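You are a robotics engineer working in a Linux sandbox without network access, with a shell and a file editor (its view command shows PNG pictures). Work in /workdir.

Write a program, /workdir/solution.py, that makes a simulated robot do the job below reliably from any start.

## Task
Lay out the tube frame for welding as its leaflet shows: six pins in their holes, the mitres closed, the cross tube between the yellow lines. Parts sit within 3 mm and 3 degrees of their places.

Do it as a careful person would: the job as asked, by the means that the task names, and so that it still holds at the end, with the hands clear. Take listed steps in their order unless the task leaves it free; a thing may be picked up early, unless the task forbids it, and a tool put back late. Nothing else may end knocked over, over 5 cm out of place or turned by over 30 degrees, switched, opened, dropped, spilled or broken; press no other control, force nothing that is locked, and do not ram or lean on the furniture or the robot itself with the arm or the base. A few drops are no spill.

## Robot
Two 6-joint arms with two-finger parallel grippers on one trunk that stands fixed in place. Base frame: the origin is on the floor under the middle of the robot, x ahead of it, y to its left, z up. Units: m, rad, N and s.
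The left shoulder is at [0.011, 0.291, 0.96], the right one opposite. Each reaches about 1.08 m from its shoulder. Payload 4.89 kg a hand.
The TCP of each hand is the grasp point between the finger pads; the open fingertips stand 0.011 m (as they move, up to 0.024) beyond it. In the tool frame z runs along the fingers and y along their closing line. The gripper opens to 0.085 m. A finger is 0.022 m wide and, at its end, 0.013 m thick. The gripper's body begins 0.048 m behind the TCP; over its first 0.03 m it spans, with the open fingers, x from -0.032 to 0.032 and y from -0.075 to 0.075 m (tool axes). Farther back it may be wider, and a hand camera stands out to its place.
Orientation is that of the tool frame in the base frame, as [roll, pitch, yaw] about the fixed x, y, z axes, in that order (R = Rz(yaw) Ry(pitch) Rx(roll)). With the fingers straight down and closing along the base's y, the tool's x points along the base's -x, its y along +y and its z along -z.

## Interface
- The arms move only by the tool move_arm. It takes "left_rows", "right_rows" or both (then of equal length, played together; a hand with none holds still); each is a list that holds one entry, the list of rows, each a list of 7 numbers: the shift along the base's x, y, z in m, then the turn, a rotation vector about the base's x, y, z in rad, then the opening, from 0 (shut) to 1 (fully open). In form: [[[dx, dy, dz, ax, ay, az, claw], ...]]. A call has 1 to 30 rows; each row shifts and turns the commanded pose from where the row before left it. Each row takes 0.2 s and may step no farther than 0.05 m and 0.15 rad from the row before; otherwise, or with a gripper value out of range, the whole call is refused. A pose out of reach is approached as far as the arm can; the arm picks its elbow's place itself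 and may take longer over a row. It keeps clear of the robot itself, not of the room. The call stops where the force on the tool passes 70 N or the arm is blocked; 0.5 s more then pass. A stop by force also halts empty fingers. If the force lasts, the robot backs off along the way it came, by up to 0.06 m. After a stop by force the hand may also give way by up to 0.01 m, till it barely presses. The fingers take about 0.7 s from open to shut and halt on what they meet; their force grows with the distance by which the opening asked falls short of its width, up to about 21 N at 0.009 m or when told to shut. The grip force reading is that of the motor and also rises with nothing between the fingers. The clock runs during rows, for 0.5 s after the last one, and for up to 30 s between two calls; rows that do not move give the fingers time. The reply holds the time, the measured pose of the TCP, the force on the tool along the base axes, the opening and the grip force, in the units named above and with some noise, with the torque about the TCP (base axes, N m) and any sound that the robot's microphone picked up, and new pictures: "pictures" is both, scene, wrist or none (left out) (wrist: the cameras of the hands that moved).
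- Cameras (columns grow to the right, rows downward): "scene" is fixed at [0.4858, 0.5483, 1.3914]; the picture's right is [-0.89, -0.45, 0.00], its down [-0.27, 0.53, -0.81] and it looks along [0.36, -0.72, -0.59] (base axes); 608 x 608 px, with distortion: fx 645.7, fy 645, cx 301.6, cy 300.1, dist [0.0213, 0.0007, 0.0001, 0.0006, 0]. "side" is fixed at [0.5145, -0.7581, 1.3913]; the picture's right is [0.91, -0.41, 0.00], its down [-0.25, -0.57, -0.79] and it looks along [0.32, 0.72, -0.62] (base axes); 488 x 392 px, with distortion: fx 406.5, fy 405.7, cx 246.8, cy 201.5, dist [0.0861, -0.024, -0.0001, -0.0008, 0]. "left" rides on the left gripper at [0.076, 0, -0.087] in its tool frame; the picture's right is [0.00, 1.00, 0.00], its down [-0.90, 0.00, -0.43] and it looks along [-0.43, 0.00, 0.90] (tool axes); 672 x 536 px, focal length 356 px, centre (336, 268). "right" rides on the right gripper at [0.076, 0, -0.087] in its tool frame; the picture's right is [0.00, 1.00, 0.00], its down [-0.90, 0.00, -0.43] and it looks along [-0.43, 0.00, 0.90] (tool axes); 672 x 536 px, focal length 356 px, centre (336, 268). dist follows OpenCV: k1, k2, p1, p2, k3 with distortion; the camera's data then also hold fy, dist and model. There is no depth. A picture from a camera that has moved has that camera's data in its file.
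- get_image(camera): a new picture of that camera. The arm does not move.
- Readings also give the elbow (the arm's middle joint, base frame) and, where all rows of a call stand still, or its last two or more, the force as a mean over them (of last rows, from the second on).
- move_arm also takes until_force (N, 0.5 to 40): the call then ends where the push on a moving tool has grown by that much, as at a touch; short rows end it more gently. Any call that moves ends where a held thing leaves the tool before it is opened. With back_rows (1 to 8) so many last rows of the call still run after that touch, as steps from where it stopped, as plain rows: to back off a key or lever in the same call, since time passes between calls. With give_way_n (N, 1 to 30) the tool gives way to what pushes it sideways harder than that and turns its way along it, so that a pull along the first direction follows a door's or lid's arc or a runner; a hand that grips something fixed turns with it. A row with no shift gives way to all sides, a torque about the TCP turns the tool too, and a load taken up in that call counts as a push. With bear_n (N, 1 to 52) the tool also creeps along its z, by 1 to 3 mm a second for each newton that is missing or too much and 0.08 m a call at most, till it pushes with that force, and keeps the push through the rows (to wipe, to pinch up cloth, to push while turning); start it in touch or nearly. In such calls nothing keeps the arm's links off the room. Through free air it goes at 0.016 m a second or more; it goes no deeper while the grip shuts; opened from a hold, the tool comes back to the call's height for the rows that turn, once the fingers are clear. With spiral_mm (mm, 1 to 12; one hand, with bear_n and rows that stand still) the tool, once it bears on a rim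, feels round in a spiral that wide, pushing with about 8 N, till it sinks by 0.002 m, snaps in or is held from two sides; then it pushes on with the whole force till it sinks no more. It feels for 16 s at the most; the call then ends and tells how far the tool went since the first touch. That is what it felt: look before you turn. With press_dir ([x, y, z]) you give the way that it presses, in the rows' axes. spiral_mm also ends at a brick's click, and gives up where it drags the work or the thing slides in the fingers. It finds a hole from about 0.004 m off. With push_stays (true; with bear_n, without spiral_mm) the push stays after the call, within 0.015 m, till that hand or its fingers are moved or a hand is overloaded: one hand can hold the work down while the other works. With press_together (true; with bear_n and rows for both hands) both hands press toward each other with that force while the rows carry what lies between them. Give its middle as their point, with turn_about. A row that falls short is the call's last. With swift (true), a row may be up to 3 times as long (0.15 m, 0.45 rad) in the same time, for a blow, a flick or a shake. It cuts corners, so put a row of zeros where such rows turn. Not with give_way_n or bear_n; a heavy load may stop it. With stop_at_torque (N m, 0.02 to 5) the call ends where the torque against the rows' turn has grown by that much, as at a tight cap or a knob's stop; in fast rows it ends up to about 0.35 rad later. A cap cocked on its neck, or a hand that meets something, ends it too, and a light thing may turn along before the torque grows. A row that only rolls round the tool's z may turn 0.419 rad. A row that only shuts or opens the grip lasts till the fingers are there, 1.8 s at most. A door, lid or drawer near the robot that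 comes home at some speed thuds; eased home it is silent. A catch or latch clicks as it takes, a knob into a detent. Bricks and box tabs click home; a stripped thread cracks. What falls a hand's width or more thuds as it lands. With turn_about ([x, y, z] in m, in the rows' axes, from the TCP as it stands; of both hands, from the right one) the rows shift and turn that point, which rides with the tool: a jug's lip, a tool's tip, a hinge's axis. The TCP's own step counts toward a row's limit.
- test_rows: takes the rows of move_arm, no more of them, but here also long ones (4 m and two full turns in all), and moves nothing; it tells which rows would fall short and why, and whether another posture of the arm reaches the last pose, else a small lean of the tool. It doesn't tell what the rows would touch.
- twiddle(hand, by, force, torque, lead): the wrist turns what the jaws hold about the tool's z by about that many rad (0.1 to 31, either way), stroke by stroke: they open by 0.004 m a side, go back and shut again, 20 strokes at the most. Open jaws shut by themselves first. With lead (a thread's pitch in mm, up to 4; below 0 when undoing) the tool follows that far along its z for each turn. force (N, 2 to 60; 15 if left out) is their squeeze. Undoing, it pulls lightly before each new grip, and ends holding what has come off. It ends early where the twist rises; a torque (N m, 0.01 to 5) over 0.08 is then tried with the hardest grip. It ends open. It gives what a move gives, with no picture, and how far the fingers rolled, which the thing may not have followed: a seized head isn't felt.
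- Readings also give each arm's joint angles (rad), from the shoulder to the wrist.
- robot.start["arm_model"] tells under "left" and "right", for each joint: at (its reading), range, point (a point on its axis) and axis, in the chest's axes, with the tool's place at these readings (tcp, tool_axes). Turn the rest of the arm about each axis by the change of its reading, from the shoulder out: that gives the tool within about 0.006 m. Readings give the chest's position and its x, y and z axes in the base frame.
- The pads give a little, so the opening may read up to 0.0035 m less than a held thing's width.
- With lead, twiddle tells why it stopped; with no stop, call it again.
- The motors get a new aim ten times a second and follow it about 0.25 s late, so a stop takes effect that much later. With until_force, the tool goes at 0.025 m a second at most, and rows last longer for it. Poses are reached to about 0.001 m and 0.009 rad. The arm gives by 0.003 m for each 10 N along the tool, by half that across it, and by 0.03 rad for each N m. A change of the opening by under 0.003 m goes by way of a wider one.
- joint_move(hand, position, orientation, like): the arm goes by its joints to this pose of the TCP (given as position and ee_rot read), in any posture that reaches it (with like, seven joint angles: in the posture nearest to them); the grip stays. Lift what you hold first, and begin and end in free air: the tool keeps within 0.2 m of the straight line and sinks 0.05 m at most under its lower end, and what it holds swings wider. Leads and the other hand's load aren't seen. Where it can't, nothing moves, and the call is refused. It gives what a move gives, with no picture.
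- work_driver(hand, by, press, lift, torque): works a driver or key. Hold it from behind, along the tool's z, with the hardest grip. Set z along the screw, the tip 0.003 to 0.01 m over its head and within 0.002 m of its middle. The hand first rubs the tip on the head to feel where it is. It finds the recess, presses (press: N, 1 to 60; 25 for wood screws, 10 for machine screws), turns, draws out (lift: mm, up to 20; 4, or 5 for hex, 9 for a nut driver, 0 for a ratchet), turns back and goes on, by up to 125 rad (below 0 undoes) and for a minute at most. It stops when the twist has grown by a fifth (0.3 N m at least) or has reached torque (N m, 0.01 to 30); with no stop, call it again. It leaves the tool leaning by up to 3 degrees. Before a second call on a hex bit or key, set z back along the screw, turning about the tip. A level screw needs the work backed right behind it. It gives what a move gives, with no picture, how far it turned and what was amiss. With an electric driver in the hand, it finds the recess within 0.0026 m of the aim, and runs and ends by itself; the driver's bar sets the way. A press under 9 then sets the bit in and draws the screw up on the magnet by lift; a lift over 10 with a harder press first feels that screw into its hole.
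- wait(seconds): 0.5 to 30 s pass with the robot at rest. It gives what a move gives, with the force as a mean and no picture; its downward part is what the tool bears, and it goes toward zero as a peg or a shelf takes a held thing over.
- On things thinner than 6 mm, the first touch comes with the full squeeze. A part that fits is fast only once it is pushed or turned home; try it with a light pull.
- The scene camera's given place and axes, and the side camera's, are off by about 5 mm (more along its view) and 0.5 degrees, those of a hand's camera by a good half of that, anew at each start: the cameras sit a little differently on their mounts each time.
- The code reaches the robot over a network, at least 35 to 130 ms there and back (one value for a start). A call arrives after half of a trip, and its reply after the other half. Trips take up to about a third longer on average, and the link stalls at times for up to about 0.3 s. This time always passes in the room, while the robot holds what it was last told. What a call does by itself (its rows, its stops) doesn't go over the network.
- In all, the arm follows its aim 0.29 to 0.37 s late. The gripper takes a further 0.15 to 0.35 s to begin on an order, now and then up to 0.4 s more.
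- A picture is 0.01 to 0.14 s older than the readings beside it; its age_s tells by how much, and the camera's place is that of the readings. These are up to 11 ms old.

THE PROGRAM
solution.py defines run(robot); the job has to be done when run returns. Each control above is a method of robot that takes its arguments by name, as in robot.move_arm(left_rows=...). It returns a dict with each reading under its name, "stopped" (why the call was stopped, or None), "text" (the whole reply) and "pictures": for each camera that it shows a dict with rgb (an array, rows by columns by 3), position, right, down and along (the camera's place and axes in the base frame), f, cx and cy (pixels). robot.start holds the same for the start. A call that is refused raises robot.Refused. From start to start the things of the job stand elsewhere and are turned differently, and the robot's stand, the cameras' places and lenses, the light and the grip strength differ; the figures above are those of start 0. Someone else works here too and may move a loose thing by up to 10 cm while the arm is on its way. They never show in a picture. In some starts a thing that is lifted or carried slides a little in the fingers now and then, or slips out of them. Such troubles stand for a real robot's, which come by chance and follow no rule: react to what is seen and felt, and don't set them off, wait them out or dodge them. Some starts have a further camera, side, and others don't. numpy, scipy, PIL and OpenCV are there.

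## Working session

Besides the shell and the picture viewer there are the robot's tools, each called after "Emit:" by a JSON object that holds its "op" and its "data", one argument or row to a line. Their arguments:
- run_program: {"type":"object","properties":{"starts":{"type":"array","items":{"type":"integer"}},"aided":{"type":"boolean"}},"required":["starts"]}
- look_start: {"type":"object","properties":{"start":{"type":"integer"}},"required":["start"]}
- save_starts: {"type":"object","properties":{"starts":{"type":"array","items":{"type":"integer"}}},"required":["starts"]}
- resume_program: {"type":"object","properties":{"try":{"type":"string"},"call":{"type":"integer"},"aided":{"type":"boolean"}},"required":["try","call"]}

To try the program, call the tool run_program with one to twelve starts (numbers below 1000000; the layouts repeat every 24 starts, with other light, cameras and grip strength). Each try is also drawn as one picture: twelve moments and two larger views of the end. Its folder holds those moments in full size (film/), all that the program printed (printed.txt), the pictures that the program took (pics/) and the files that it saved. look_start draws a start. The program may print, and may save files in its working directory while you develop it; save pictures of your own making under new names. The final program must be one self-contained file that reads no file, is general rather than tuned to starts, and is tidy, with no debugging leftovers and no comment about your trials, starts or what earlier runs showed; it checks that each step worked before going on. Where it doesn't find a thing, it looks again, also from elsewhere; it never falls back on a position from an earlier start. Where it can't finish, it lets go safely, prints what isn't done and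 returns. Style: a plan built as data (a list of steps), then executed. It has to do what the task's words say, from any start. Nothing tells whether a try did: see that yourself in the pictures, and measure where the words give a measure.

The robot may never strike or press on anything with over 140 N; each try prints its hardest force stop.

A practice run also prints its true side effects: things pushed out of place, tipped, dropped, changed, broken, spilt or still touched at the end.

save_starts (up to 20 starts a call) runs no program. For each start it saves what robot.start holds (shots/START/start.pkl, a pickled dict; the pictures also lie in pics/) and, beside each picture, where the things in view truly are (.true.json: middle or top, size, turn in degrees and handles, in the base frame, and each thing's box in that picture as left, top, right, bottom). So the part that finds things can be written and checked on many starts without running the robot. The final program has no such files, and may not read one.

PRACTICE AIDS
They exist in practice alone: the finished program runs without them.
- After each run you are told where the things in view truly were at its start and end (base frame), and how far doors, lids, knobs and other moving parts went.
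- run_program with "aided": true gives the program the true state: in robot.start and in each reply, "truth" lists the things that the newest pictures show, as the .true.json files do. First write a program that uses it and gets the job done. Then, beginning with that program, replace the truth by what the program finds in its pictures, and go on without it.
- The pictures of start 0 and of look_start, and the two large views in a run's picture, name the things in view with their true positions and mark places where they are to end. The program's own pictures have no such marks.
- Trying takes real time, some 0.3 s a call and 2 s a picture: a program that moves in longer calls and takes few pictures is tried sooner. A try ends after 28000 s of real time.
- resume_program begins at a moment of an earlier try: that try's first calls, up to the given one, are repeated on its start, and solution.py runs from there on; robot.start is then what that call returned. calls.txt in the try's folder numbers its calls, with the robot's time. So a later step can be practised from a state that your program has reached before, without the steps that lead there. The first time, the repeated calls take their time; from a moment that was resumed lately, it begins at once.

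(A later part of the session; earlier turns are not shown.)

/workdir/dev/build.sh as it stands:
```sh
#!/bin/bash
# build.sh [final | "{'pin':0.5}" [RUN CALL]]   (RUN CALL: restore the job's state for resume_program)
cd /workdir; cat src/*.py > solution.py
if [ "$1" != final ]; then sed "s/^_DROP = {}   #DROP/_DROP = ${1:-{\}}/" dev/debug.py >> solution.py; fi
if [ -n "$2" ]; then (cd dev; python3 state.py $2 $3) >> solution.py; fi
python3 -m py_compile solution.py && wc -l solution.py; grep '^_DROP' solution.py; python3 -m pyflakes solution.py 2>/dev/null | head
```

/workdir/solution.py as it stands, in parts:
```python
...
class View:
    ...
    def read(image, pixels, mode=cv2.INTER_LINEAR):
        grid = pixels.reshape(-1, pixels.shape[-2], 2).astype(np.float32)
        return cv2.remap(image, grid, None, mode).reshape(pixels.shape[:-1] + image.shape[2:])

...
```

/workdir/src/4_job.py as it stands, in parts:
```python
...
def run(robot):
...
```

Emit:
{"op": "run_program", "data": {
  "starts": [112,113,114,115,116,117,118,119,120,121,122,123]
}}

```text
start 112: the program ran to its end; ended at 641 s after 278 calls; force stops 0; side effects: none; picture: runs/019_start112/film.png
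truly, at the start (base frame, m): locating pin middle [0.924, -0.131, 0.77], turned -86.0 degrees; locating pin middle [0.928, -0.184, 0.77], turned -86.0 degrees; locating pin middle [0.931, -0.238, 0.77], turned -86.0 degrees; locating pin middle [0.935, -0.292, 0.77], turned -86.0 degrees; locating pin middle [0.938, -0.346, 0.77], turned -86.0 degrees; locating pin middle [0.942, -0.4, 0.77], turned -86.0 degrees; long mitred tube middle [0.717, -0.142, 0.75], turned -166.0 degrees; short mitred tube middle [0.755, -0.22, 0.75], turned 178.0 degrees; short mitred tube middle [0.762, -0.315, 0.75], turned 0.0 degrees; long mitred tube middle [0.759, -0.393, 0.75], turned 14.0 degrees; cross tube middle [0.74, -0.261, 0.75], turned 1.0 degrees
truly, at the end (base frame, m): locating pin middle [0.686, 0.16, 0.786], turned -66.0 degrees; locating pin middle [0.686, 0.01, 0.786], turned -66.0 degrees; locating pin middle [0.736, -0.04, 0.786], turned -66.0 degrees; locating pin middle [0.836, 0.21, 0.786], turned -57.0 degrees; locating pin middle [0.886, 0.16, 0.786], turned -23.0 degrees; locating pin middle [0.886, 0.01, 0.786], turned -56.0 degrees; long mitred tube middle [0.862, 0.086, 0.792], turned 90.0 degrees; short mitred tube middle [0.786, 0.185, 0.792], turned -180.0 degrees; short mitred tube middle [0.786, -0.015, 0.792], turned 0.0 degrees; long mitred tube middle [0.709, 0.085, 0.792], turned -90.0 degrees; cross tube middle [0.785, 0.085, 0.792], turned 180.0 degrees; leaflet middle [1.122, -0.04, 0.873], turned -97.0 degrees; black pin block middle [0.933, -0.265, 0.753], turned -86.0 degrees; new roll middle [0.766, 0.405, 0.758], turned -90.0 degrees; roll board middle [0.801, 0.405, 0.75], turned -90.0 degrees; new roll middle [0.846, 0.405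, 0.758], turned -90.0 degrees
Looking again, because the part slipped out of the fingers.
The frame is laid out.

start 113: the program ran to its end; ended at 612 s after 274 calls; force stops 0; side effects: none; picture: runs/019_start113/film.png
truly, at the start (base frame, m): locating pin middle [0.925, -0.133, 0.77], turned -79.0 degrees; locating pin middle [0.935, -0.186, 0.77], turned -79.0 degrees; locating pin middle [0.945, -0.239, 0.77], turned -79.0 degrees; locating pin middle [0.955, -0.292, 0.77], turned -79.0 degrees; locating pin middle [0.966, -0.345, 0.77], turned -79.0 degrees; locating pin middle [0.976, -0.398, 0.77], turned -79.0 degrees; long mitred tube middle [0.747, -0.139, 0.75], turned 169.0 degrees; short mitred tube middle [0.768, -0.203, 0.75], turned 178.0 degrees; short mitred tube middle [0.757, -0.319, 0.75], turned 2.0 degrees; long mitred tube middle [0.771, -0.371, 0.75], turned 2.0 degrees; cross tube middle [0.755, -0.252, 0.75], turned 175.0 degrees
truly, at the end (base frame, m): locating pin middle [0.686, 0.16, 0.786], turned -59.0 degrees; locating pin middle [0.686, 0.01, 0.786], turned -59.0 degrees; locating pin middle [0.736, -0.04, 0.786], turned -59.0 degrees; locating pin middle [0.836, 0.21, 0.786], turned -8.0 degrees; locating pin middle [0.886, 0.16, 0.786], turned -21.0 degrees; locating pin middle [0.886, 0.01, 0.786], turned -48.0 degrees; long mitred tube middle [0.863, 0.085, 0.792], turned 90.0 degrees; short mitred tube middle [0.786, 0.185, 0.792], turned 180.0 degrees; short mitred tube middle [0.786, -0.015, 0.792], turned 0.0 degrees; long mitred tube middle [0.709, 0.085, 0.792], turned -90.0 degrees; cross tube middle [0.786, 0.085, 0.792], turned 0.0 degrees; new roll middle [0.766, 0.405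, 0.758], turned -90.0 degrees; black pin block middle [0.95, -0.265, 0.753], turned -79.0 degrees; roll board middle [0.801, 0.405, 0.75], turned -90.0 degrees; new roll middle [0.846, 0.405, 0.758], turned -90.0 degrees; leaflet middle [1.141, -0.051, 0.873], turned -84.0 degrees
The frame is laid out.

start 114: the program ran to its end; ended at 661 s after 281 calls; force stops 0; side effects: none; picture: runs/019_start114/film.png
truly, at the start (base frame, m): locating pin middle [0.97, -0.114, 0.77], turned -97.0 degrees; locating pin middle [0.964, -0.168, 0.77], turned -97.0 degrees; locating pin middle [0.957, -0.222, 0.77], turned -97.0 degrees; locating pin middle [0.951, -0.275, 0.77], turned -97.0 degrees; locating pin middle [0.945, -0.329, 0.77], turned -97.0 degrees; locating pin middle [0.938, -0.382, 0.77], turned -97.0 degrees; long mitred tube middle [0.749, -0.174, 0.75], turned -180.0 degrees; short mitred tube middle [0.801, -0.223, 0.75], turned -179.0 degrees; short mitred tube middle [0.795, -0.357, 0.75], turned -2.0 degrees; long mitred tube middle [0.729, -0.429, 0.75], turned 2.0 degrees; cross tube middle [0.751, -0.289, 0.75], turned 14.0 degrees; new roll middle [0.766, 0.405, 0.758], turned -90.0 degrees
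truly, at the end (base frame, m): locating pin middle [0.686, 0.16, 0.786], turned -76.0 degrees; locating pin middle [0.686, 0.01, 0.786], turned -138.0 degrees; locating pin middle [0.736, -0.04, 0.786], turned -87.0 degrees; locating pin middle [0.836, 0.21, 0.786], turned -102.0 degrees; locating pin middle [0.886, 0.16, 0.786], turned -117.0 degrees; locating pin middle [0.886, 0.01, 0.786], turned -66.0 degrees; long mitred tube middle [0.863, 0.085, 0.792], turned 90.0 degrees; short mitred tube middle [0.786, 0.185, 0.792], turned -180.0 degrees; short mitred tube middle [0.787, -0.015, 0.792], turned 0.0 degrees; long mitred tube middle [0.709, 0.085, 0.792], turned -90.0 degrees; cross tube middle [0.786, 0.085, 0.792], turned 180.0 degrees; black pin block middle [0.954, -0.248, 0.753], turned -97.0 degrees; new roll middle [0.766, 0.405, 0.758], turned -90.0 degrees; leaflet middle [1.131, -0.016, 0.873], turned -95.0 degrees; roll board middle [0.801, 0.405, 0.75], turned -90.0 degrees; new roll middle [0.846, 0.405, 0.758], turned -90.0 degrees
Looking again, because the part slipped out of the fingers.
The frame is laid out.

start 115: the program ran to its end; ended at 579 s after 266 calls; force stops 0; side effects: none; picture: runs/019_start115/film.png
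truly, at the start (base frame, m): locating pin middle [0.927, -0.122, 0.77], turned -78.0 degrees; locating pin middle [0.938, -0.174, 0.77], turned -78.0 degrees; locating pin middle [0.949, -0.227, 0.77], turned -78.0 degrees; locating pin middle [0.96, -0.28, 0.77], turned -78.0 degrees; locating pin middle [0.971, -0.333, 0.77], turned -78.0 degrees; locating pin middle [0.982, -0.386, 0.77], turned -78.0 degrees; long mitred tube middle [0.752, -0.163, 0.75], turned -175.0 degrees; short mitred tube middle [0.787, -0.219, 0.75], turned 173.0 degrees; short mitred tube middle [0.767, -0.332, 0.75], turned -1.0 degrees; long mitred tube middle [0.727, -0.414, 0.75], turned -11.0 degrees; cross tube middle [0.761, -0.284, 0.75], turned 13.0 degrees; new roll middle [0.766, 0.405, 0.758], turned -90.0 degrees; roll board middle [0.801, 0.405, 0.75], turned -90.0 degrees; new roll middle [0.846, 0.405, 0.758], turned -90.0 degrees; black pin block middle [0.954, -0.254, 0.753], turned -78.0 degrees
truly, at the end (base frame, m): locating pin middle [0.686, 0.16, 0.786], turned -59.0 degrees; locating pin middle [0.686, 0.01, 0.786], turned -59.0 degrees; locating pin middle [0.736, -0.04, 0.786], turned -60.0 degrees; locating pin middle [0.836, 0.21, 0.786], turned -8.0 degrees; locating pin middle [0.886, 0.16, 0.786], turned -18.0 degrees; locating pin middle [0.886, 0.01, 0.786], turned -48.0 degrees; long mitred tube middle [0.863, 0.085, 0.792], turned 90.0 degrees; short mitred tube middle [0.786, 0.186, 0.792], turned 180.0 degrees; short mitred tube middle [0.786, -0.015, 0.792], turned 0.0 degrees; long mitred tube middle [0.709, 0.085, 0.792], turned -90.0 degrees; cross tube middle [0.786, 0.085, 0.792], turned 180.0 degrees; leaflet middle [1.13, -0.018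, 0.873], turned -91.0 degrees; new roll middle [0.766, 0.405, 0.758], turned -90.0 degrees; black pin block middle [0.954, -0.254, 0.753], turned -78.0 degrees; roll board middle [0.801, 0.405, 0.75], turned -90.0 degrees; new roll middle [0.846, 0.405, 0.758], turned -90.0 degrees
The frame is laid out.

start 116: the program ran to its end; ended at 634 s after 288 calls; force stops 0; side effects: none; picture: runs/019_start116/film.png
truly, at the start (base frame, m): locating pin middle [0.974, -0.155, 0.77], turned -96.0 degrees; locating pin middle [0.969, -0.209, 0.77], turned -96.0 degrees; locating pin middle [0.963, -0.263, 0.77], turned -96.0 degrees; locating pin middle [0.958, -0.317, 0.77], turned -96.0 degrees; locating pin middle [0.952, -0.37, 0.77], turned -96.0 degrees; locating pin middle [0.947, -0.424, 0.77], turned -96.0 degrees; long mitred tube middle [0.789, -0.135, 0.75], turned 169.0 degrees; short mitred tube middle [0.755, -0.193, 0.75], turned 179.0 degrees; short mitred tube middle [0.796, -0.315, 0.75], turned -7.0 degrees; long mitred tube middle [0.752, -0.393, 0.75], turned -9.0 degrees; cross tube middle [0.788, -0.258, 0.75], turned 11.0 degrees
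truly, at the end (base frame, m): locating pin middle [0.686, 0.16, 0.786], turned -66.0 degrees; locating pin middle [0.686, 0.01, 0.786], turned -75.0 degrees; locating pin middle [0.736, -0.04, 0.786], turned -75.0 degrees; locating pin middle [0.836, 0.21, 0.786], turned 8.0 degrees; locating pin middle [0.886, 0.16, 0.786], turned -25.0 degrees; locating pin middle [0.886, 0.01, 0.786], turned -67.0 degrees; long mitred tube middle [0.863, 0.086, 0.792], turned 90.0 degrees; short mitred tube middle [0.786, 0.185, 0.792], turned -180.0 degrees; short mitred tube middle [0.786, -0.015, 0.792], turned 0.0 degrees; long mitred tube middle [0.709, 0.085, 0.792], turned -90.0 degrees; cross tube middle [0.785, 0.085, 0.792], turned 180.0 degrees; new roll middle [0.766, 0.405, 0.758], turned -90.0 degrees; roll board middle [0.801, 0.405, 0.75], turned -90.0 degrees; leaflet middle [1.147, 0.003, 0.873], turned -84.0 degrees; new roll middle [0.846, 0.405, 0.758], turned -90.0 degrees
Looking again, because the part slipped out of the fingers.
The frame is laid out.

start 117: the program ran to its end; ended at 757 s after 321 calls; force stops 0; side effects: none; picture: runs/019_start117/film.png
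truly, at the start (base frame, m): locating pin middle [0.967, -0.134, 0.77], turned -94.0 degrees; locating pin middle [0.963, -0.188, 0.77], turned -94.0 degrees; locating pin middle [0.959, -0.242, 0.77], turned -94.0 degrees; locating pin middle [0.955, -0.296, 0.77], turned -94.0 degrees; locating pin middle [0.951, -0.35, 0.77], turned -94.0 degrees; locating pin middle [0.947, -0.404, 0.77], turned -94.0 degrees; long mitred tube middle [0.734, -0.118, 0.75], turned 178.0 degrees; short mitred tube middle [0.824, -0.209, 0.75], turned 160.0 degrees; short mitred tube middle [0.692, -0.361, 0.75], turned 4.0 degrees; long mitred tube middle [0.723, -0.419, 0.75], turned 4.0 degrees; cross tube middle [0.732, -0.3, 0.75], turned -17.0 degrees
truly, at the end (base frame, m): locating pin middle [0.686, 0.16, 0.786], turned -74.0 degrees; locating pin middle [0.686, 0.01, 0.786], turned -75.0 degrees; locating pin middle [0.736, -0.04, 0.786], turned -74.0 degrees; locating pin middle [0.836, 0.21, 0.786], turned -64.0 degrees; locating pin middle [0.886, 0.16, 0.786], turned -24.0 degrees; locating pin middle [0.886, 0.01, 0.786], turned 148.0 degrees; long mitred tube middle [0.863, 0.085, 0.792], turned 90.0 degrees; short mitred tube middle [0.786, -0.015, 0.792], turned 180.0 degrees; short mitred tube middle [0.786, 0.185, 0.792], turned -180.0 degrees; long mitred tube middle [0.709, 0.085, 0.792], turned -90.0 degrees; cross tube middle [0.786, 0.085, 0.792], turned 0.0 degrees; leaflet middle [1.117, 0.057, 0.873], turned -91.0 degrees; new roll middle [0.766, 0.405, 0.758], turned -90.0 degrees; roll board middle [0.801, 0.405, 0.75], turned -90.0 degrees; new roll middle [0.846, 0.405, 0.758], turned -90.0 degrees; black pin block middle [0.957, -0.269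, 0.753], turned -94.0 degrees
Looking again, because the part slipped out of the fingers.
Looking again, because the part slipped out of the fingers.
The frame is laid out.

start 118: the program ran to its end; ended at 602 s after 275 calls; force stops 0; side effects: none; picture: runs/019_start118/film.png
truly, at the start (base frame, m): locating pin middle [0.921, -0.181, 0.77], turned -79.0 degrees; locating pin middle [0.931, -0.234, 0.77], turned -79.0 degrees; locating pin middle [0.941, -0.287, 0.77], turned -79.0 degrees; locating pin middle [0.951, -0.34, 0.77], turned -79.0 degrees; locating pin middle [0.962, -0.393, 0.77], turned -79.0 degrees; locating pin middle [0.972, -0.446, 0.77], turned -79.0 degrees; long mitred tube middle [0.745, -0.183, 0.75], turned 162.0 degrees; short mitred tube middle [0.794, -0.276, 0.75], turned 175.0 degrees; short mitred tube middle [0.728, -0.403, 0.75], turned 8.0 degrees; long mitred tube middle [0.728, -0.476, 0.75], turned 5.0 degrees; cross tube middle [0.769, -0.332, 0.75], turned -12.0 degrees
truly, at the end (base frame, m): locating pin middle [0.686, 0.11, 0.786], turned -59.0 degrees; locating pin middle [0.686, -0.04, 0.786], turned -59.0 degrees; locating pin middle [0.736, -0.09, 0.786], turned -61.0 degrees; locating pin middle [0.836, 0.16, 0.786], turned -29.0 degrees; locating pin middle [0.886, 0.11, 0.786], turned -19.0 degrees; locating pin middle [0.886, -0.04, 0.786], turned -58.0 degrees; long mitred tube middle [0.863, 0.036, 0.792], turned 90.0 degrees; short mitred tube middle [0.786, 0.135, 0.792], turned 180.0 degrees; short mitred tube middle [0.786, -0.064, 0.792], turned 0.0 degrees; long mitred tube middle [0.71, 0.034, 0.792], turned -90.0 degrees; cross tube middle [0.787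, 0.035, 0.792], turned 0.0 degrees; new roll middle [0.766, 0.355, 0.758], turned -90.0 degrees; black pin block middle [0.945, -0.314, 0.753], turned -79.0 degrees; roll board middle [0.801, 0.355, 0.75], turned -90.0 degrees; new roll middle [0.846, 0.355, 0.758], turned -90.0 degrees
The frame is laid out.

start 119: the program ran to its end; ended at 621 s after 277 calls; force stops 0; side effects: none; picture: runs/019_start119/film.png
truly, at the start (base frame, m): locating pin middle [0.92, -0.217, 0.77], turned -88.0 degrees; locating pin middle [0.922, -0.271, 0.77], turned -88.0 degrees; locating pin middle [0.924, -0.324, 0.77], turned -88.0 degrees; locating pin middle [0.926, -0.378, 0.77], turned -88.0 degrees; locating pin middle [0.928, -0.432, 0.77], turned -88.0 degrees; locating pin middle [0.93, -0.486, 0.77], turned -88.0 degrees; long mitred tube middle [0.731, -0.237, 0.75], turned 179.0 degrees; short mitred tube middle [0.766, -0.306, 0.75], turned 165.0 degrees; short mitred tube middle [0.756, -0.418, 0.75], turned 7.0 degrees; long mitred tube middle [0.712, -0.494, 0.75], turned -1.0 degrees; cross tube middle [0.751, -0.37, 0.75], turned 0.0 degrees; new roll middle [0.766, 0.305, 0.758], turned -90.0 degrees; roll board middle [0.801, 0.305, 0.75], turned -90.0 degrees
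truly, at the end (base frame, m): locating pin middle [0.686, 0.06, 0.786], turned -68.0 degrees; locating pin middle [0.686, -0.09, 0.786], turned -78.0 degrees; locating pin middle [0.736, -0.14, 0.786], turned -72.0 degrees; locating pin middle [0.836, 0.11, 0.786], turned -48.0 degrees; locating pin middle [0.886, 0.06, 0.786], turned -39.0 degrees; locating pin middle [0.886, -0.09, 0.786], turned -59.0 degrees; long mitred tube middle [0.863, -0.015, 0.792], turned 90.0 degrees; short mitred tube middle [0.786, 0.086, 0.792], turned -180.0 degrees; short mitred tube middle [0.786, -0.115, 0.792], turned 0.0 degrees; long mitred tube middle [0.709, -0.015, 0.792], turned -90.0 degrees; cross tube middle [0.786, -0.015, 0.792], turned 0.0 degrees; black pin block middle [0.924, -0.353, 0.753], turned -88.0 degrees; new roll middle [0.766, 0.305, 0.758], turned -90.0 degrees; roll board middle [0.801, 0.305, 0.75], turned -90.0 degrees; new roll middle [0.846, 0.305, 0.758], turned -90.0 degrees
The frame is laid out.

start 120: the program ran to its end; ended at 600 s after 273 calls; force stops 0; side effects: none; picture: runs/019_start120/film.png
truly, at the start (base frame, m): locating pin middle [0.947, -0.066, 0.77], turned -92.0 degrees; locating pin middle [0.945, -0.12, 0.77], turned -92.0 degrees; locating pin middle [0.944, -0.174, 0.77], turned -92.0 degrees; locating pin middle [0.942, -0.228, 0.77], turned -92.0 degrees; locating pin middle [0.94, -0.282, 0.77], turned -92.0 degrees; locating pin middle [0.938, -0.336, 0.77], turned -92.0 degrees; long mitred tube middle [0.785, -0.157, 0.75], turned 172.0 degrees; short mitred tube middle [0.718, -0.232, 0.75], turned 178.0 degrees; short mitred tube middle [0.784, -0.337, 0.75], turned 6.0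 degrees; long mitred tube middle [0.843, -0.422, 0.75], turned -3.0 degrees; cross tube middle [0.799, -0.286, 0.75], turned 2.0 degrees
truly, at the end (base frame, m): locating pin middle [0.686, 0.16, 0.786], turned -71.0 degrees; locating pin middle [0.686, 0.01, 0.786], turned -81.0 degrees; locating pin middle [0.736, -0.04, 0.786], turned -82.0 degrees; locating pin middle [0.836, 0.21, 0.786], turned -62.0 degrees; locating pin middle [0.886, 0.16, 0.786], turned -72.0 degrees; locating pin middle [0.886, 0.01, 0.786], turned -72.0 degrees; long mitred tube middle [0.862, 0.085, 0.792], turned 90.0 degrees; short mitred tube middle [0.785, 0.186, 0.792], turned -180.0 degrees; short mitred tube middle [0.786, -0.015, 0.792], turned 0.0 degrees; long mitred tube middle [0.71, 0.085, 0.792], turned -90.0 degrees; cross tube middle [0.786, 0.085, 0.792], turned -180.0 degrees; black pin block middle [0.943, -0.202, 0.753], turned -92.0 degrees; new roll middle [0.766, 0.405, 0.758], turned -90.0 degrees; roll board middle [0.801, 0.405, 0.75], turned -90.0 degrees; new roll middle [0.846, 0.405, 0.758], turned -90.0 degrees; leaflet middle [1.143, -0.046, 0.873], turned -87.0 degrees
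The frame is laid out.

start 121: the program ran to its end; ended at 603 s after 270 calls; force stops 0; side effects: none; picture: runs/019_start121/film.png
truly, at the start (base frame, m): locating pin middle [0.916, -0.255, 0.77], turned -87.0 degrees; locating pin middle [0.919, -0.309, 0.77], turned -87.0 degrees; locating pin middle [0.922, -0.363, 0.77], turned -87.0 degrees; locating pin middle [0.925, -0.417, 0.77], turned -87.0 degrees; locating pin middle [0.928, -0.471, 0.77], turned -87.0 degrees; locating pin middle [0.931, -0.524, 0.77], turned -87.0 degrees; long mitred tube middle [0.726, -0.223, 0.75], turned -175.0 degrees; short mitred tube middle [0.708, -0.299, 0.75], turned 168.0 degrees; short mitred tube middle [0.745, -0.422, 0.75], turned -3.0 degrees; long mitred tube middle [0.756, -0.516, 0.75], turned -167.0 degrees; cross tube middle [0.77, -0.372, 0.75], turned -1.0 degrees
truly, at the end (base frame, m): locating pin middle [0.686, 0.06, 0.786], turned -57.0 degrees; locating pin middle [0.686, -0.09, 0.786], turned -78.0 degrees; locating pin middle [0.736, -0.14, 0.786], turned -67.0 degrees; locating pin middle [0.836, 0.11, 0.786], turned -48.0 degrees; locating pin middle [0.886, 0.06, 0.786], turned -37.0 degrees; locating pin middle [0.886, -0.09, 0.786], turned -57.0 degrees; long mitred tube middle [0.863, -0.015, 0.792], turned 90.0 degrees; short mitred tube middle [0.785, 0.085, 0.792], turned 180.0 degrees; short mitred tube middle [0.786, -0.115, 0.792], turned 0.0 degrees; long mitred tube middle [0.709, -0.015, 0.792], turned -90.0 degrees; cross tube middle [0.786, -0.015, 0.792], turned 0.0 degrees; new roll middle [0.766, 0.305, 0.758], turned -90.0 degrees; leaflet middle [1.115, -0.195, 0.873], turned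 -94.0 degrees; black pin block middle [0.923, -0.39, 0.753], turned -87.0 degrees; roll board middle [0.801, 0.305, 0.75], turned -90.0 degrees; new roll middle [0.846, 0.305, 0.758], turned -90.0 degrees
The frame is laid out.

start 122: the program ran to its end; ended at 751 s after 310 calls; force stops 0; side effects: none; picture: runs/019_start122/film.png
truly, at the start (base frame, m): locating pin middle [0.904, -0.154, 0.77], turned -82.0 degrees; locating pin middle [0.911, -0.208, 0.77], turned -82.0 degrees; locating pin middle [0.919, -0.261, 0.77], turned -82.0 degrees; locating pin middle [0.926, -0.315, 0.77], turned -82.0 degrees; locating pin middle [0.933, -0.368, 0.77], turned -82.0 degrees; locating pin middle [0.941, -0.422, 0.77], turned -82.0 degrees; long mitred tube middle [0.752, -0.149, 0.75], turned 168.0 degrees; short mitred tube middle [0.718, -0.215, 0.75], turned -180.0 degrees; short mitred tube middle [0.714, -0.34, 0.75], turned -3.0 degrees; long mitred tube middle [0.736, -0.41, 0.75], turned 13.0 degrees; cross tube middle [0.736, -0.283, 0.75], turned -12.0 degrees
truly, at the end (base frame, m): locating pin middle [0.686, 0.16, 0.786], turned -62.0 degrees; locating pin middle [0.686, 0.01, 0.786], turned -63.0 degrees; locating pin middle [0.736, -0.04, 0.786], turned -62.0 degrees; locating pin middle [0.836, 0.21, 0.786], turned -52.0 degrees; locating pin middle [0.886, 0.16, 0.786], turned -22.0 degrees; locating pin middle [0.886, 0.01, 0.786], turned -53.0 degrees; long mitred tube middle [0.863, 0.085, 0.792], turned 90.0 degrees; short mitred tube middle [0.786, -0.015, 0.792], turned 0.0 degrees; short mitred tube middle [0.786, 0.185, 0.792], turned 180.0 degrees; long mitred tube middle [0.709, 0.085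, 0.792], turned 90.0 degrees; cross tube middle [0.786, 0.085, 0.792], turned 180.0 degrees; new roll middle [0.766, 0.405, 0.758], turned -90.0 degrees; roll board middle [0.801, 0.405, 0.75], turned -90.0 degrees; black pin block middle [0.922, -0.288, 0.753], turned -82.0 degrees; new roll middle [0.846, 0.405, 0.758], turned -90.0 degrees
Looking again, because the part slipped out of the fingers.
The frame is laid out.

start 123: the program ran to its end; ended at 787 s after 348 calls; force stops 0; side effects: none; picture: runs/019_start123/film.png
truly, at the start (base frame, m): locating pin middle [0.953, -0.119, 0.77], turned -89.0 degrees; locating pin middle [0.954, -0.173, 0.77], turned -89.0 degrees; locating pin middle [0.955, -0.227, 0.77], turned -89.0 degrees; locating pin middle [0.957, -0.281, 0.77], turned -89.0 degrees; locating pin middle [0.958, -0.335, 0.77], turned -89.0 degrees; locating pin middle [0.959, -0.389, 0.77], turned -89.0 degrees; long mitred tube middle [0.729, -0.123, 0.75], turned -176.0 degrees; short mitred tube middle [0.763, -0.203, 0.75], turned -178.0 degrees; short mitred tube middle [0.745, -0.333, 0.75], turned 2.0 degrees; long mitred tube middle [0.778, -0.379, 0.75], turned -4.0 degrees; cross tube middle [0.813, -0.27, 0.75], turned 169.0 degrees; new roll middle [0.766, 0.405, 0.758], turned -90.0 degrees
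truly, at the end (base frame, m): locating pin middle [0.686, 0.16, 0.786], turned -68.0 degrees; locating pin middle [0.886, 0.01, 0.786], turned 172.0 degrees; locating pin middle [0.686, 0.01, 0.786], turned -69.0 degrees; locating pin middle [0.736, -0.04, 0.786], turned -69.0 degrees; locating pin middle [0.836, 0.21, 0.786], turned -13.0 degrees; locating pin middle [0.886, 0.16, 0.786], turned -59.0 degrees; long mitred tube middle [0.863, 0.085, 0.792], turned 90.0 degrees; short mitred tube middle [0.786, 0.185, 0.792], turned 180.0 degrees; short mitred tube middle [0.786, -0.015, 0.792], turned 0.0 degrees; long mitred tube middle [0.709, 0.084, 0.792], turned -91.0 degrees; cross tube middle [0.786, 0.086, 0.792], turned 0.0 degrees; new roll middle [0.766, 0.405, 0.758], turned -90.0 degrees; black pin block middle [0.956, -0.254, 0.753], turned -89.0 degrees; roll board middle [0.801, 0.405, 0.75], turned -90.0 degrees; new roll middle [0.846, 0.405, 0.758], turned -90.0 degrees
Looking again, because the part slipped out of the fingers.
Looking again, because the part slipped out of the fingers.
Looking again, because the part slipped out of the fingers.
The frame is laid out.
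```

```bash
cd /workdir/dev; cat > rec.py <<'EOF'
import subprocess,sys,glob
for pat in sys.argv[1:]:
  for r in sorted(glob.glob('/workdir/runs/'+pat)):
    r=r.split('/')[-1]
    out=subprocess.run(['python3','log.py',r,'14','999','notes'],capture_output=True,text=True).stdout.splitlines()
    out=[o[:250].replace('STOP stopped in row','').replace('(right hand): the held thing left the tool; the comma PIC','SLIP') for o in out if not(o.rstrip().endswith('-> None') and '# lay' in o) and not o.rstrip().endswith('gone:  new:') and 'slipped out' not in o and 'pin1.00 pin1.00' not in o]
    if out: print('==',r); print('\n'.join(out))
EOF
python3 rec.py '019_*'
```

```text
== 019_start112
237 553s carry/travel [745.9 -232.5 879.8] y16 l4 F[0.7 -0.9 -0.1] o0.0  7 (right hand): the held thing left the tool; the comma
242   # update 2s n=11 gone:  new: cross[739.4 -261.6 750.2]h-179.2/t0.0(0.84)
== 019_start114
37 125s carry/travel [902.5 -129.1 881.4] y174 l35 F[0.7 0.1 0.4] o0.2  8 SLIP
42   # update 9s n=11 gone:  new: pin[897.6 -151.4 752.8]h-48.1/t90.0(0.95)
== 019_start116
69 188s carry/travel [948.6 -276.6 880.0] y172 l35 F[0.2 -0.2 -0.2] o0.0  7 SLIP
74   # update 2s n=11 gone:  new: pin[955.9 -320.9 796.5]h0.0/t0.0(1.00)
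== 019_start117
102 273s carry/travel [933.9 -314.5 879.3] y167 l34 F[0.1 0.5 0.2] o0.0  9 SLIP
107   # update 2s n=11 gone:  new: pin[846.0 -363.2 752.8]h-54.4/t90.0(0.94)
196 478s carry/travel [790.0 97.5 878.7] y176 l18 F[0.3 -1.3 -0.4] o0.3  18 (right hand): the held thing left the tool; the comm PIC
201   # update 4s n=11 gone:  new: short[802.8 -11.9 791.8]h-19.0/t90.0(0.76)
253   # update 17s n=11 gone:  new: short[683.9 84.5 821.8]h-90.2/t0.0(0.81)
== 019_start122
143 359s carry/travel [729.1 -222.5 878.9] y332 l12 F[-0.2 -0.6 -0.7] o0.0  13 (right hand): the held thing left the tool; the comm PIC
149   # update 4s n=11 gone: cross[735.6 -282.4 750.0]h-11.5/t0.0(0.86) short[714.1 -339.4 750.0]h-3.2/t0.0(0.85) short[717.3 -215.4 750.0]h-179.5/t0.0(0.78) new: short[717.1 -212.9 750.0]h-179.9/t0.0(0.83) short[712.7 -353.0 750.0]h-12.9/t0.0(0.86) 
167   # update 13s n=11 gone:  new: long[682.7 85.6 822.0]h-90.3/t0.0(0.82)
241   # update 1s n=11 gone: short[717.8 -211.9 750.0]h-179.7/t0.0(0.84) new: short[718.1 -184.0 750.0]h-178.7/t0.0(0.85)
241   # drag  -> None 
== 019_start123
38 119s carry/travel [778.0 -52.6 881.3] y182 l35 F[1.6 -0.3 -1.0] o0.0  14 (right hand): the held thing left the tool; the comm PIC
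43   # update 3s n=11 gone: long[728.5 -123.0 750.2]h-175.8/t0.0(0.86) new: long[727.2 -123.8 750.2]h-176.3/t0.0(0.87) pin[816.6 -83.5 753.2]h156.1/t90.0(0.90)
117   # update 1s n=11 gone: pin[816.6 -83.5 753.2]h156.1/t90.0(0.90) new: pin[832.7 -86.9 753.2]h156.4/t90.0(0.94)
117   # drag  -> None 
136   # update 4s n=11 gone:  new: pin[695.1 79.7 795.2]h178.3/t90.0(0.89)
294 669s carry/travel [806.1 -162.5 879.3] y47 l1 F[0.3 -0.1 0.4] o0.1  14 (right hand): the held thing left the tool; the comm
299   # update 2s n=11 gone:  new: cross[810.3 -219.2 750.2]h18.1/t0.0(0.87)
308 704s carry/travel [808.9 -180.3 879.9] y40 l3 F[0.3 0.3 -0.3] o0.0  8 SLIP
313   # update 2s n=11 gone:  new: cross[806.0 -210.4 750.2]h10.1/t0.0(0.85)
```

```bash
cd /workdir; dev/build.sh final; awk 'length>120{print FILENAME":"FNR": "length}' src/*.py; python3 - <<'EOF'
import ast,re
s=open('/workdir/solution.py').read(); t=ast.parse(s)
names=[n.name for n in ast.walk(t) if isinstance(n,(ast.FunctionDef,ast.ClassDef))]
for n in t.body:
    if isinstance(n,ast.Assign):
        names+=[x.id for tg in n.targets for x in ast.walk(tg) if isinstance(x,ast.Name)]
print([n for n in set(names) if len(re.findall(r'\b'+n+r'\b',s))<2])
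EOF
cd dev; ./build.sh "{'pin':0.35,'long':0.5,'short':0.5,'cross':0.5}"
```

```text
1431 solution.py
src/4_job.py:589: 121
[]
1490 solution.py
_DROP = {'pin':0.35,'long':0.5,'short':0.5,'cross':0.5}
```

Emit:
{"op": "run_program", "data": {
  "starts": [24,25,26,27,28,29,30,31],
  "aided": true
}}

```text
start 24: the program ran to its end; ended at 974 s after 379 calls; force stops 0; side effects: none; picture: runs/020_start24/film.png
truly, at the start (base frame, m): locating pin middle [0.947, -0.066, 0.77], turned -92.0 degrees; locating pin middle [0.945, -0.12, 0.77], turned -92.0 degrees; locating pin middle [0.944, -0.174, 0.77], turned -92.0 degrees; locating pin middle [0.942, -0.228, 0.77], turned -92.0 degrees; locating pin middle [0.94, -0.282, 0.77], turned -92.0 degrees; locating pin middle [0.938, -0.336, 0.77], turned -92.0 degrees; long mitred tube middle [0.785, -0.157, 0.75], turned 172.0 degrees; short mitred tube middle [0.718, -0.232, 0.75], turned 178.0 degrees; short mitred tube middle [0.784, -0.337, 0.75], turned 6.0 degrees; long mitred tube middle [0.843, -0.422, 0.75], turned -3.0 degrees; cross tube middle [0.799, -0.286, 0.75], turned 2.0 degrees
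truly, at the end (base frame, m): locating pin middle [0.686, 0.16, 0.786], turned -83.0 degrees; locating pin middle [0.886, 0.01, 0.786], turned 95.0 degrees; locating pin middle [0.686, 0.01, 0.786], turned -72.0 degrees; locating pin middle [0.736, -0.04, 0.786], turned -72.0 degrees; locating pin middle [0.836, 0.21, 0.786], turned -62.0 degrees; locating pin middle [0.886, 0.16, 0.786], turned -62.0 degrees; long mitred tube middle [0.709, 0.084, 0.792], turned -90.0 degrees; short mitred tube middle [0.785, 0.185, 0.792], turned 180.0 degrees; short mitred tube middle [0.787, -0.016, 0.792], turned 1.0 degrees; long mitred tube middle [0.863, 0.085, 0.792], turned 90.0 degrees; cross tube middle [0.786, 0.085, 0.792], turned -180.0 degrees; black pin block middle [0.943, -0.201, 0.753], turned -92.0 degrees; new roll middle [0.766, 0.405, 0.758], turned -90.0 degrees; roll board middle [0.801, 0.405, 0.75], turned -90.0 degrees; new roll middle [0.846, 0.405, 0.758], turned -90.0 degrees; leaflet middle [1.143, -0.046, 0.873], turned -87.0 degrees
Looking again, because the part slipped out of the fingers.
Looking again, because the part slipped out of the fingers.
Looking again, because the part slipped out of the fingers.
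Looking again, because the part slipped out of the fingers.
Looking again, because the part slipped out of the fingers.
Looking again, because the part slipped out of the fingers.
The frame is laid out.

start 25: the program ran to its end; ended at 1132 s after 455 calls; force stops 0; side effects: none; picture: runs/020_start25/film.png
truly, at the start (base frame, m): locating pin middle [0.916, -0.255, 0.77], turned -87.0 degrees; locating pin middle [0.919, -0.309, 0.77], turned -87.0 degrees; locating pin middle [0.922, -0.363, 0.77], turned -87.0 degrees; locating pin middle [0.925, -0.417, 0.77], turned -87.0 degrees; locating pin middle [0.928, -0.471, 0.77], turned -87.0 degrees; locating pin middle [0.931, -0.524, 0.77], turned -87.0 degrees; long mitred tube middle [0.726, -0.223, 0.75], turned -175.0 degrees; short mitred tube middle [0.708, -0.299, 0.75], turned 168.0 degrees; short mitred tube middle [0.745, -0.422, 0.75], turned -3.0 degrees; long mitred tube middle [0.756, -0.516, 0.75], turned -167.0 degrees; cross tube middle [0.77, -0.372, 0.75], turned -1.0 degrees
truly, at the end (base frame, m): locating pin middle [0.836, 0.11, 0.786], turned -1.0 degrees; locating pin middle [0.686, 0.06, 0.786], turned -60.0 degrees; locating pin middle [0.886, -0.089, 0.808], turned -6.0 degrees; locating pin middle [0.686, -0.09, 0.786], turned -57.0 degrees; locating pin middle [0.886, 0.06, 0.786], turned -155.0 degrees; locating pin middle [0.736, -0.14, 0.786], turned -57.0 degrees; long mitred tube middle [0.863, -0.015, 0.792], turned 90.0 degrees; short mitred tube middle [0.787, 0.085, 0.792], turned 180.0 degrees; short mitred tube middle [0.786, -0.115, 0.792], turned 0.0 degrees; long mitred tube middle [0.709, -0.015, 0.792], turned -90.0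 degrees; cross tube middle [0.786, -0.015, 0.792], turned 0.0 degrees; new roll middle [0.766, 0.305, 0.758], turned -90.0 degrees; leaflet middle [1.115, -0.195, 0.873], turned -94.0 degrees; black pin block middle [0.924, -0.39, 0.753], turned -87.0 degrees; roll board middle [0.801, 0.305, 0.75], turned -90.0 degrees; new roll middle [0.846, 0.305, 0.758], turned -90.0 degrees
Looking again, because the part slipped out of the fingers.
Looking again, because the part slipped out of the fingers.
Looking again, because the part slipped out of the fingers.
Looking again, because the part slipped out of the fingers.
Looking again, because the part slipped out of the fingers.
Looking again, because the part slipped out of the fingers.
Looking again, because the part slipped out of the fingers.
The frame is laid out.

start 26: the program ran to its end; ended at 1177 s after 388 calls; force stops 0; side effects: none; picture: runs/020_start26/film.png
truly, at the start (base frame, m): locating pin middle [0.904, -0.154, 0.77], turned -82.0 degrees; locating pin middle [0.911, -0.208, 0.77], turned -82.0 degrees; locating pin middle [0.919, -0.261, 0.77], turned -82.0 degrees; locating pin middle [0.926, -0.315, 0.77], turned -82.0 degrees; locating pin middle [0.933, -0.368, 0.77], turned -82.0 degrees; locating pin middle [0.941, -0.422, 0.77], turned -82.0 degrees; long mitred tube middle [0.752, -0.149, 0.75], turned 168.0 degrees; short mitred tube middle [0.718, -0.215, 0.75], turned -180.0 degrees; short mitred tube middle [0.714, -0.34, 0.75], turned -3.0 degrees; long mitred tube middle [0.736, -0.41, 0.75], turned 13.0 degrees; cross tube middle [0.736, -0.283, 0.75], turned -12.0 degrees
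truly, at the end (base frame, m): locating pin middle [0.686, 0.16, 0.786], turned -61.0 degrees; locating pin middle [0.736, -0.04, 0.786], turned -78.0 degrees; locating pin middle [0.686, 0.01, 0.786], turned -63.0 degrees; locating pin middle [0.836, 0.21, 0.786], turned 3.0 degrees; locating pin middle [0.886, 0.16, 0.786], turned -23.0 degrees; locating pin middle [0.886, 0.01, 0.786], turned -53.0 degrees; long mitred tube middle [0.863, 0.085, 0.792], turned 90.0 degrees; short mitred tube middle [0.786, -0.015, 0.792], turned 180.0 degrees; short mitred tube middle [0.786, 0.185, 0.792], turned 180.0 degrees; long mitred tube middle [0.709, 0.086, 0.792], turned -90.0 degrees; cross tube middle [0.786, 0.085, 0.792], turned 0.0 degrees; new roll middle [0.766, 0.405, 0.758], turned -90.0 degrees; black pin block middle [0.922, -0.288, 0.753], turned -82.0 degrees; roll board middle [0.801, 0.405, 0.75], turned -90.0 degrees; new roll middle [0.846, 0.405, 0.758], turned -90.0 degrees
Looking again, because the part slipped out of the fingers.
Looking again, because the part slipped out of the fingers.
Looking again, because the part is no longer where it was.
Looking again, because the part slipped out of the fingers.
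Looking again, because the part is no longer where it was.
Looking again, because the part is no longer where it was.
Looking again, because the part is no longer where it was.
Looking again, because the part is no longer where it was.
Looking again, because the part is no longer where it was.
Looking again, because the part is no longer where it was.
Looking again, because the part slipped out of the fingers.
The frame is laid out.

start 27: the program ran to its end; ended at 2462 s after 1011 calls; force stops 0; side effects: none; picture: runs/020_start27/film.png
truly, at the start (base frame, m): locating pin middle [0.953, -0.119, 0.77], turned -89.0 degrees; locating pin middle [0.954, -0.173, 0.77], turned -89.0 degrees; locating pin middle [0.955, -0.227, 0.77], turned -89.0 degrees; locating pin middle [0.957, -0.281, 0.77], turned -89.0 degrees; locating pin middle [0.958, -0.335, 0.77], turned -89.0 degrees; locating pin middle [0.959, -0.389, 0.77], turned -89.0 degrees; long mitred tube middle [0.729, -0.123, 0.75], turned -176.0 degrees; short mitred tube middle [0.763, -0.203, 0.75], turned -178.0 degrees; short mitred tube middle [0.745, -0.333, 0.75], turned 2.0 degrees; long mitred tube middle [0.778, -0.379, 0.75], turned -4.0 degrees; cross tube middle [0.813, -0.27, 0.75], turned 169.0 degrees
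truly, at the end (base frame, m): locating pin middle [0.886, 0.16, 0.786], turned -122.0 degrees; locating pin middle [0.686, 0.16, 0.786], turned -59.0 degrees; locating pin middle [0.686, 0.01, 0.786], turned -68.0 degrees; locating pin middle [0.736, -0.04, 0.786], turned -68.0 degrees; locating pin middle [0.886, 0.01, 0.786], turned -167.0 degrees; locating pin middle [0.836, 0.21, 0.786], turned -38.0 degrees; long mitred tube middle [0.806, -0.007, 0.792], turned 157.0 degrees; short mitred tube middle [0.763, -0.203, 0.75], turned -178.0 degrees; short mitred tube middle [0.746, -0.333, 0.75], turned 2.0 degrees; long mitred tube middle [0.759, -0.137, 0.75], turned 0.0 degrees; cross tube middle [0.813, -0.27, 0.75], turned 168.0 degrees; black pin block middle [0.956, -0.254, 0.753], turned -89.0 degrees; leaflet middle [1.164, 0.004, 0.873], turned -93.0 degrees
Looking again, because the part slipped out of the fingers.
Looking again, because the part slipped out of the fingers.
Looking again, because the part slipped out of the fingers.
Looking again, because the part slipped out of the fingers.
Looking again, because the part does not go in.
Looking again, because the part does not go in.
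Looking again, because the part does not go in.
Looking again, because the part does not go in.
Looking again, because the part does not go in.
Looking again, because the part does not go in.
Looking again, because the part does not go in.
Looking again, because the part does not go in.
Looking again, because the part does not go in.
Looking again, because the part does not go in.
Looking again, because the part does not go in.
Giving up, because a step keeps going wrong.
Not done: long at row 5, long at row 1, short at column A, short at column F, cross at yellow lines

start 28: the program ran to its end; ended at 1231 s after 482 calls; force stops 0; side effects: none; picture: runs/020_start28/film.png
truly, at the start (base frame, m): locating pin middle [0.938, -0.154, 0.77], turned -85.0 degrees; locating pin middle [0.942, -0.208, 0.77], turned -85.0 degrees; locating pin middle [0.947, -0.262, 0.77], turned -85.0 degrees; locating pin middle [0.951, -0.315, 0.77], turned -85.0 degrees; locating pin middle [0.956, -0.369, 0.77], turned -85.0 degrees; locating pin middle [0.96, -0.423, 0.77], turned -85.0 degrees; long mitred tube middle [0.716, -0.145, 0.75], turned -174.0 degrees; short mitred tube middle [0.715, -0.204, 0.75], turned 172.0 degrees; short mitred tube middle [0.81, -0.358, 0.75], turned 22.0 degrees; long mitred tube middle [0.73, -0.437, 0.75], turned 1.0 degrees; cross tube middle [0.679, -0.268, 0.75], turned 4.0 degrees
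truly, at the end (base frame, m): locating pin middle [0.686, 0.16, 0.786], turned -65.0 degrees; locating pin middle [0.686, 0.01, 0.786], turned -74.0 degrees; locating pin middle [0.736, -0.04, 0.786], turned -65.0 degrees; locating pin middle [0.836, 0.21, 0.786], turned -12.0 degrees; locating pin middle [0.886, 0.16, 0.786], turned -96.0 degrees; locating pin middle [0.886, 0.01, 0.786], turned -57.0 degrees; long mitred tube middle [0.863, 0.086, 0.792], turned 90.0 degrees; short mitred tube middle [0.786, -0.015, 0.792], turned 0.0 degrees; short mitred tube middle [0.786, 0.185, 0.792], turned -180.0 degrees; long mitred tube middle [0.709, 0.084, 0.792], turned 90.0 degrees; cross tube middle [0.786, 0.085, 0.792], turned 180.0 degrees; leaflet middle [1.121, 0.056, 0.873], turned -92.0 degrees; new roll middle [0.766, 0.405, 0.758], turned -90.0 degrees; roll board middle [0.801, 0.405, 0.75], turned -90.0 degrees; new roll middle [0.846, 0.405, 0.758], turned -90.0 degrees; black pin block middle [0.947, -0.289, 0.753], turned -85.0 degrees
Looking again, because the part slipped out of the fingers.
Looking again, because the part slipped out of the fingers.
Looking again, because the part slipped out of the fingers.
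Looking again, because the part slipped out of the fingers.
Looking again, because the part slipped out of the fingers.
Looking again, because the part is no longer where it was.
Looking again, because the part slipped out of the fingers.
Looking again, because the part slipped out of the fingers.
Looking again, because the part slipped out of the fingers.
The frame is laid out.

start 29: the program ran to its end; ended at 901 s after 372 calls; force stops 0; side effects: none; picture: runs/020_start29/film.png
truly, at the start (base frame, m): locating pin middle [0.958, -0.104, 0.77], turned -92.0 degrees; locating pin middle [0.955, -0.158, 0.77], turned -92.0 degrees; locating pin middle [0.953, -0.212, 0.77], turned -92.0 degrees; locating pin middle [0.951, -0.266, 0.77], turned -92.0 degrees; locating pin middle [0.949, -0.32, 0.77], turned -92.0 degrees; locating pin middle [0.946, -0.374, 0.77], turned -92.0 degrees; long mitred tube middle [0.751, -0.151, 0.75], turned -173.0 degrees; short mitred tube middle [0.78, -0.215, 0.75], turned 179.0 degrees; short mitred tube middle [0.799, -0.316, 0.75], turned 4.0 degrees; long mitred tube middle [0.72, -0.399, 0.75], turned 8.0 degrees; cross tube middle [0.752, -0.272, 0.75], turned -1.0 degrees
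truly, at the end (base frame, m): locating pin middle [0.686, 0.16, 0.786], turned -72.0 degrees; locating pin middle [0.886, 0.01, 0.786], turned -25.0 degrees; locating pin middle [0.686, 0.01, 0.786], turned -72.0 degrees; locating pin middle [0.736, -0.04, 0.786], turned -72.0 degrees; locating pin middle [0.886, 0.16, 0.786], turned -33.0 degrees; locating pin middle [0.836, 0.21, 0.786], turned -22.0 degrees; long mitred tube middle [0.863, 0.085, 0.792], turned 90.0 degrees; short mitred tube middle [0.786, 0.186, 0.792], turned 180.0 degrees; short mitred tube middle [0.786, -0.015, 0.792], turned 0.0 degrees; long mitred tube middle [0.709, 0.084, 0.792], turned -90.0 degrees; cross tube middle [0.786, 0.085, 0.792], turned 180.0 degrees; black pin block middle [0.952, -0.239, 0.753], turned -92.0 degrees; new roll middle [0.766, 0.405, 0.758], turned -90.0 degrees; roll board middle [0.801, 0.405, 0.75], turned -90.0 degrees; leaflet middle [1.122, -0.104, 0.873], turned -98.0 degrees; new roll middle [0.846, 0.405, 0.758], turned -90.0 degrees
Looking again, because the part slipped out of the fingers.
Looking again, because the part slipped out of the fingers.
Looking again, because the part slipped out of the fingers.
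The frame is laid out.

start 30: the program ran to its end; ended at 1373 s after 562 calls; force stops 0; side effects: none; picture: runs/020_start30/film.png
truly, at the start (base frame, m): locating pin middle [0.973, -0.079, 0.77], turned -101.0 degrees; locating pin middle [0.962, -0.132, 0.77], turned -101.0 degrees; locating pin middle [0.951, -0.185, 0.77], turned -101.0 degrees; locating pin middle [0.941, -0.238, 0.77], turned -101.0 degrees; locating pin middle [0.93, -0.291, 0.77], turned -101.0 degrees; locating pin middle [0.92, -0.344, 0.77], turned -101.0 degrees; long mitred tube middle [0.757, -0.129, 0.75], turned -174.0 degrees; short mitred tube middle [0.739, -0.192, 0.75], turned 172.0 degrees; short mitred tube middle [0.764, -0.326, 0.75], turned -1.0 degrees; long mitred tube middle [0.72, -0.372, 0.75], turned -2.0 degrees; cross tube middle [0.781, -0.251, 0.75], turned 8.0 degrees
truly, at the end (base frame, m): locating pin middle [0.686, 0.16, 0.786], turned -81.0 degrees; locating pin middle [0.836, 0.21, 0.786], turned -101.0 degrees; locating pin middle [0.686, 0.01, 0.786], turned -79.0 degrees; locating pin middle [0.886, 0.01, 0.786], turned 57.0 degrees; locating pin middle [0.736, -0.04, 0.786], turned -80.0 degrees; locating pin middle [0.886, 0.16, 0.786], turned 11.0 degrees; long mitred tube middle [0.863, 0.085, 0.792], turned 90.0 degrees; short mitred tube middle [0.786, 0.186, 0.792], turned 180.0 degrees; short mitred tube middle [0.786, -0.015, 0.792], turned 0.0 degrees; long mitred tube middle [0.708, 0.086, 0.792], turned -90.0 degrees; cross tube middle [0.786, 0.085, 0.792], turned 180.0 degrees; black pin block middle [0.947, -0.212, 0.753], turned -101.0 degrees; leaflet middle [1.122, 0.056, 0.873], turned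 -89.0 degrees; new roll middle [0.766, 0.405, 0.758], turned -90.0 degrees; roll board middle [0.801, 0.405, 0.75], turned -90.0 degrees; new roll middle [0.846, 0.405, 0.758], turned -90.0 degrees
Looking again, because the part slipped out of the fingers.
Looking again, because the part slipped out of the fingers.
Looking again, because the part slipped out of the fingers.
Looking again, because the part slipped out of the fingers.
Looking again, because the jaws did not close on the part.
Looking again, because the part slipped out of the fingers.
Looking again, because the part slipped out of the fingers.
The frame is laid out.

start 31: the program ran to its end; ended at 933 s after 376 calls; force stops 0; side effects: none; picture: runs/020_start31/film.png
truly, at the start (base frame, m): locating pin middle [0.94, -0.175, 0.77], turned -92.0 degrees; locating pin middle [0.938, -0.229, 0.77], turned -92.0 degrees; locating pin middle [0.936, -0.283, 0.77], turned -92.0 degrees; locating pin middle [0.934, -0.337, 0.77], turned -92.0 degrees; locating pin middle [0.931, -0.391, 0.77], turned -92.0 degrees; locating pin middle [0.929, -0.445, 0.77], turned -92.0 degrees; long mitred tube middle [0.748, -0.169, 0.75], turned 168.0 degrees; short mitred tube middle [0.775, -0.242, 0.75], turned 178.0 degrees; short mitred tube middle [0.724, -0.363, 0.75], turned 3.0 degrees; long mitred tube middle [0.773, -0.433, 0.75], turned -6.0 degrees; cross tube middle [0.76, -0.299, 0.75], turned -13.0 degrees; new roll middle [0.766, 0.355, 0.758], turned -90.0 degrees; roll board middle [0.801, 0.355, 0.75], turned -90.0 degrees; new roll middle [0.846, 0.355, 0.758], turned -90.0 degrees; black pin block middle [0.935, -0.31, 0.753], turned -92.0 degrees
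truly, at the end (base frame, m): locating pin middle [0.686, 0.11, 0.786], turned -73.0 degrees; locating pin middle [0.686, -0.04, 0.786], turned -73.0 degrees; locating pin middle [0.887, 0.118, 0.795], turned -11.0 degrees; locating pin middle [0.736, -0.09, 0.786], turned -72.0 degrees; locating pin middle [0.836, 0.16, 0.786], turned -4.0 degrees; locating pin middle [0.886, -0.039, 0.808], turned 118.0 degrees; long mitred tube middle [0.863, 0.035, 0.792], turned 90.0 degrees; short mitred tube middle [0.786, 0.135, 0.792], turned 180.0 degrees; short mitred tube middle [0.786, -0.065, 0.792], turned 0.0 degrees; long mitred tube middle [0.709, 0.035, 0.792], turned 90.0 degrees; cross tube middle [0.786, 0.035, 0.792], turned 0.0 degrees; leaflet middle [1.13, 0.007, 0.873], turned -92.0 degrees; black pin block middle [0.935, -0.31, 0.753], turned -92.0 degrees; new roll middle [0.766, 0.355, 0.758], turned -90.0 degrees; roll board middle [0.801, 0.355, 0.75], turned -90.0 degrees; new roll middle [0.846, 0.355, 0.758], turned -90.0 degrees
Looking again, because the part slipped out of the fingers.
Looking again, because the part slipped out of the fingers.
Looking again, because the part does not sit where it should.
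Looking again, because the part slipped out of the fingers.
Looking again, because the fingers met something on their way down.
Looking again, because the part slipped out of the fingers.
Looking again, because the part slipped out of the fingers.
The frame is laid out.
```

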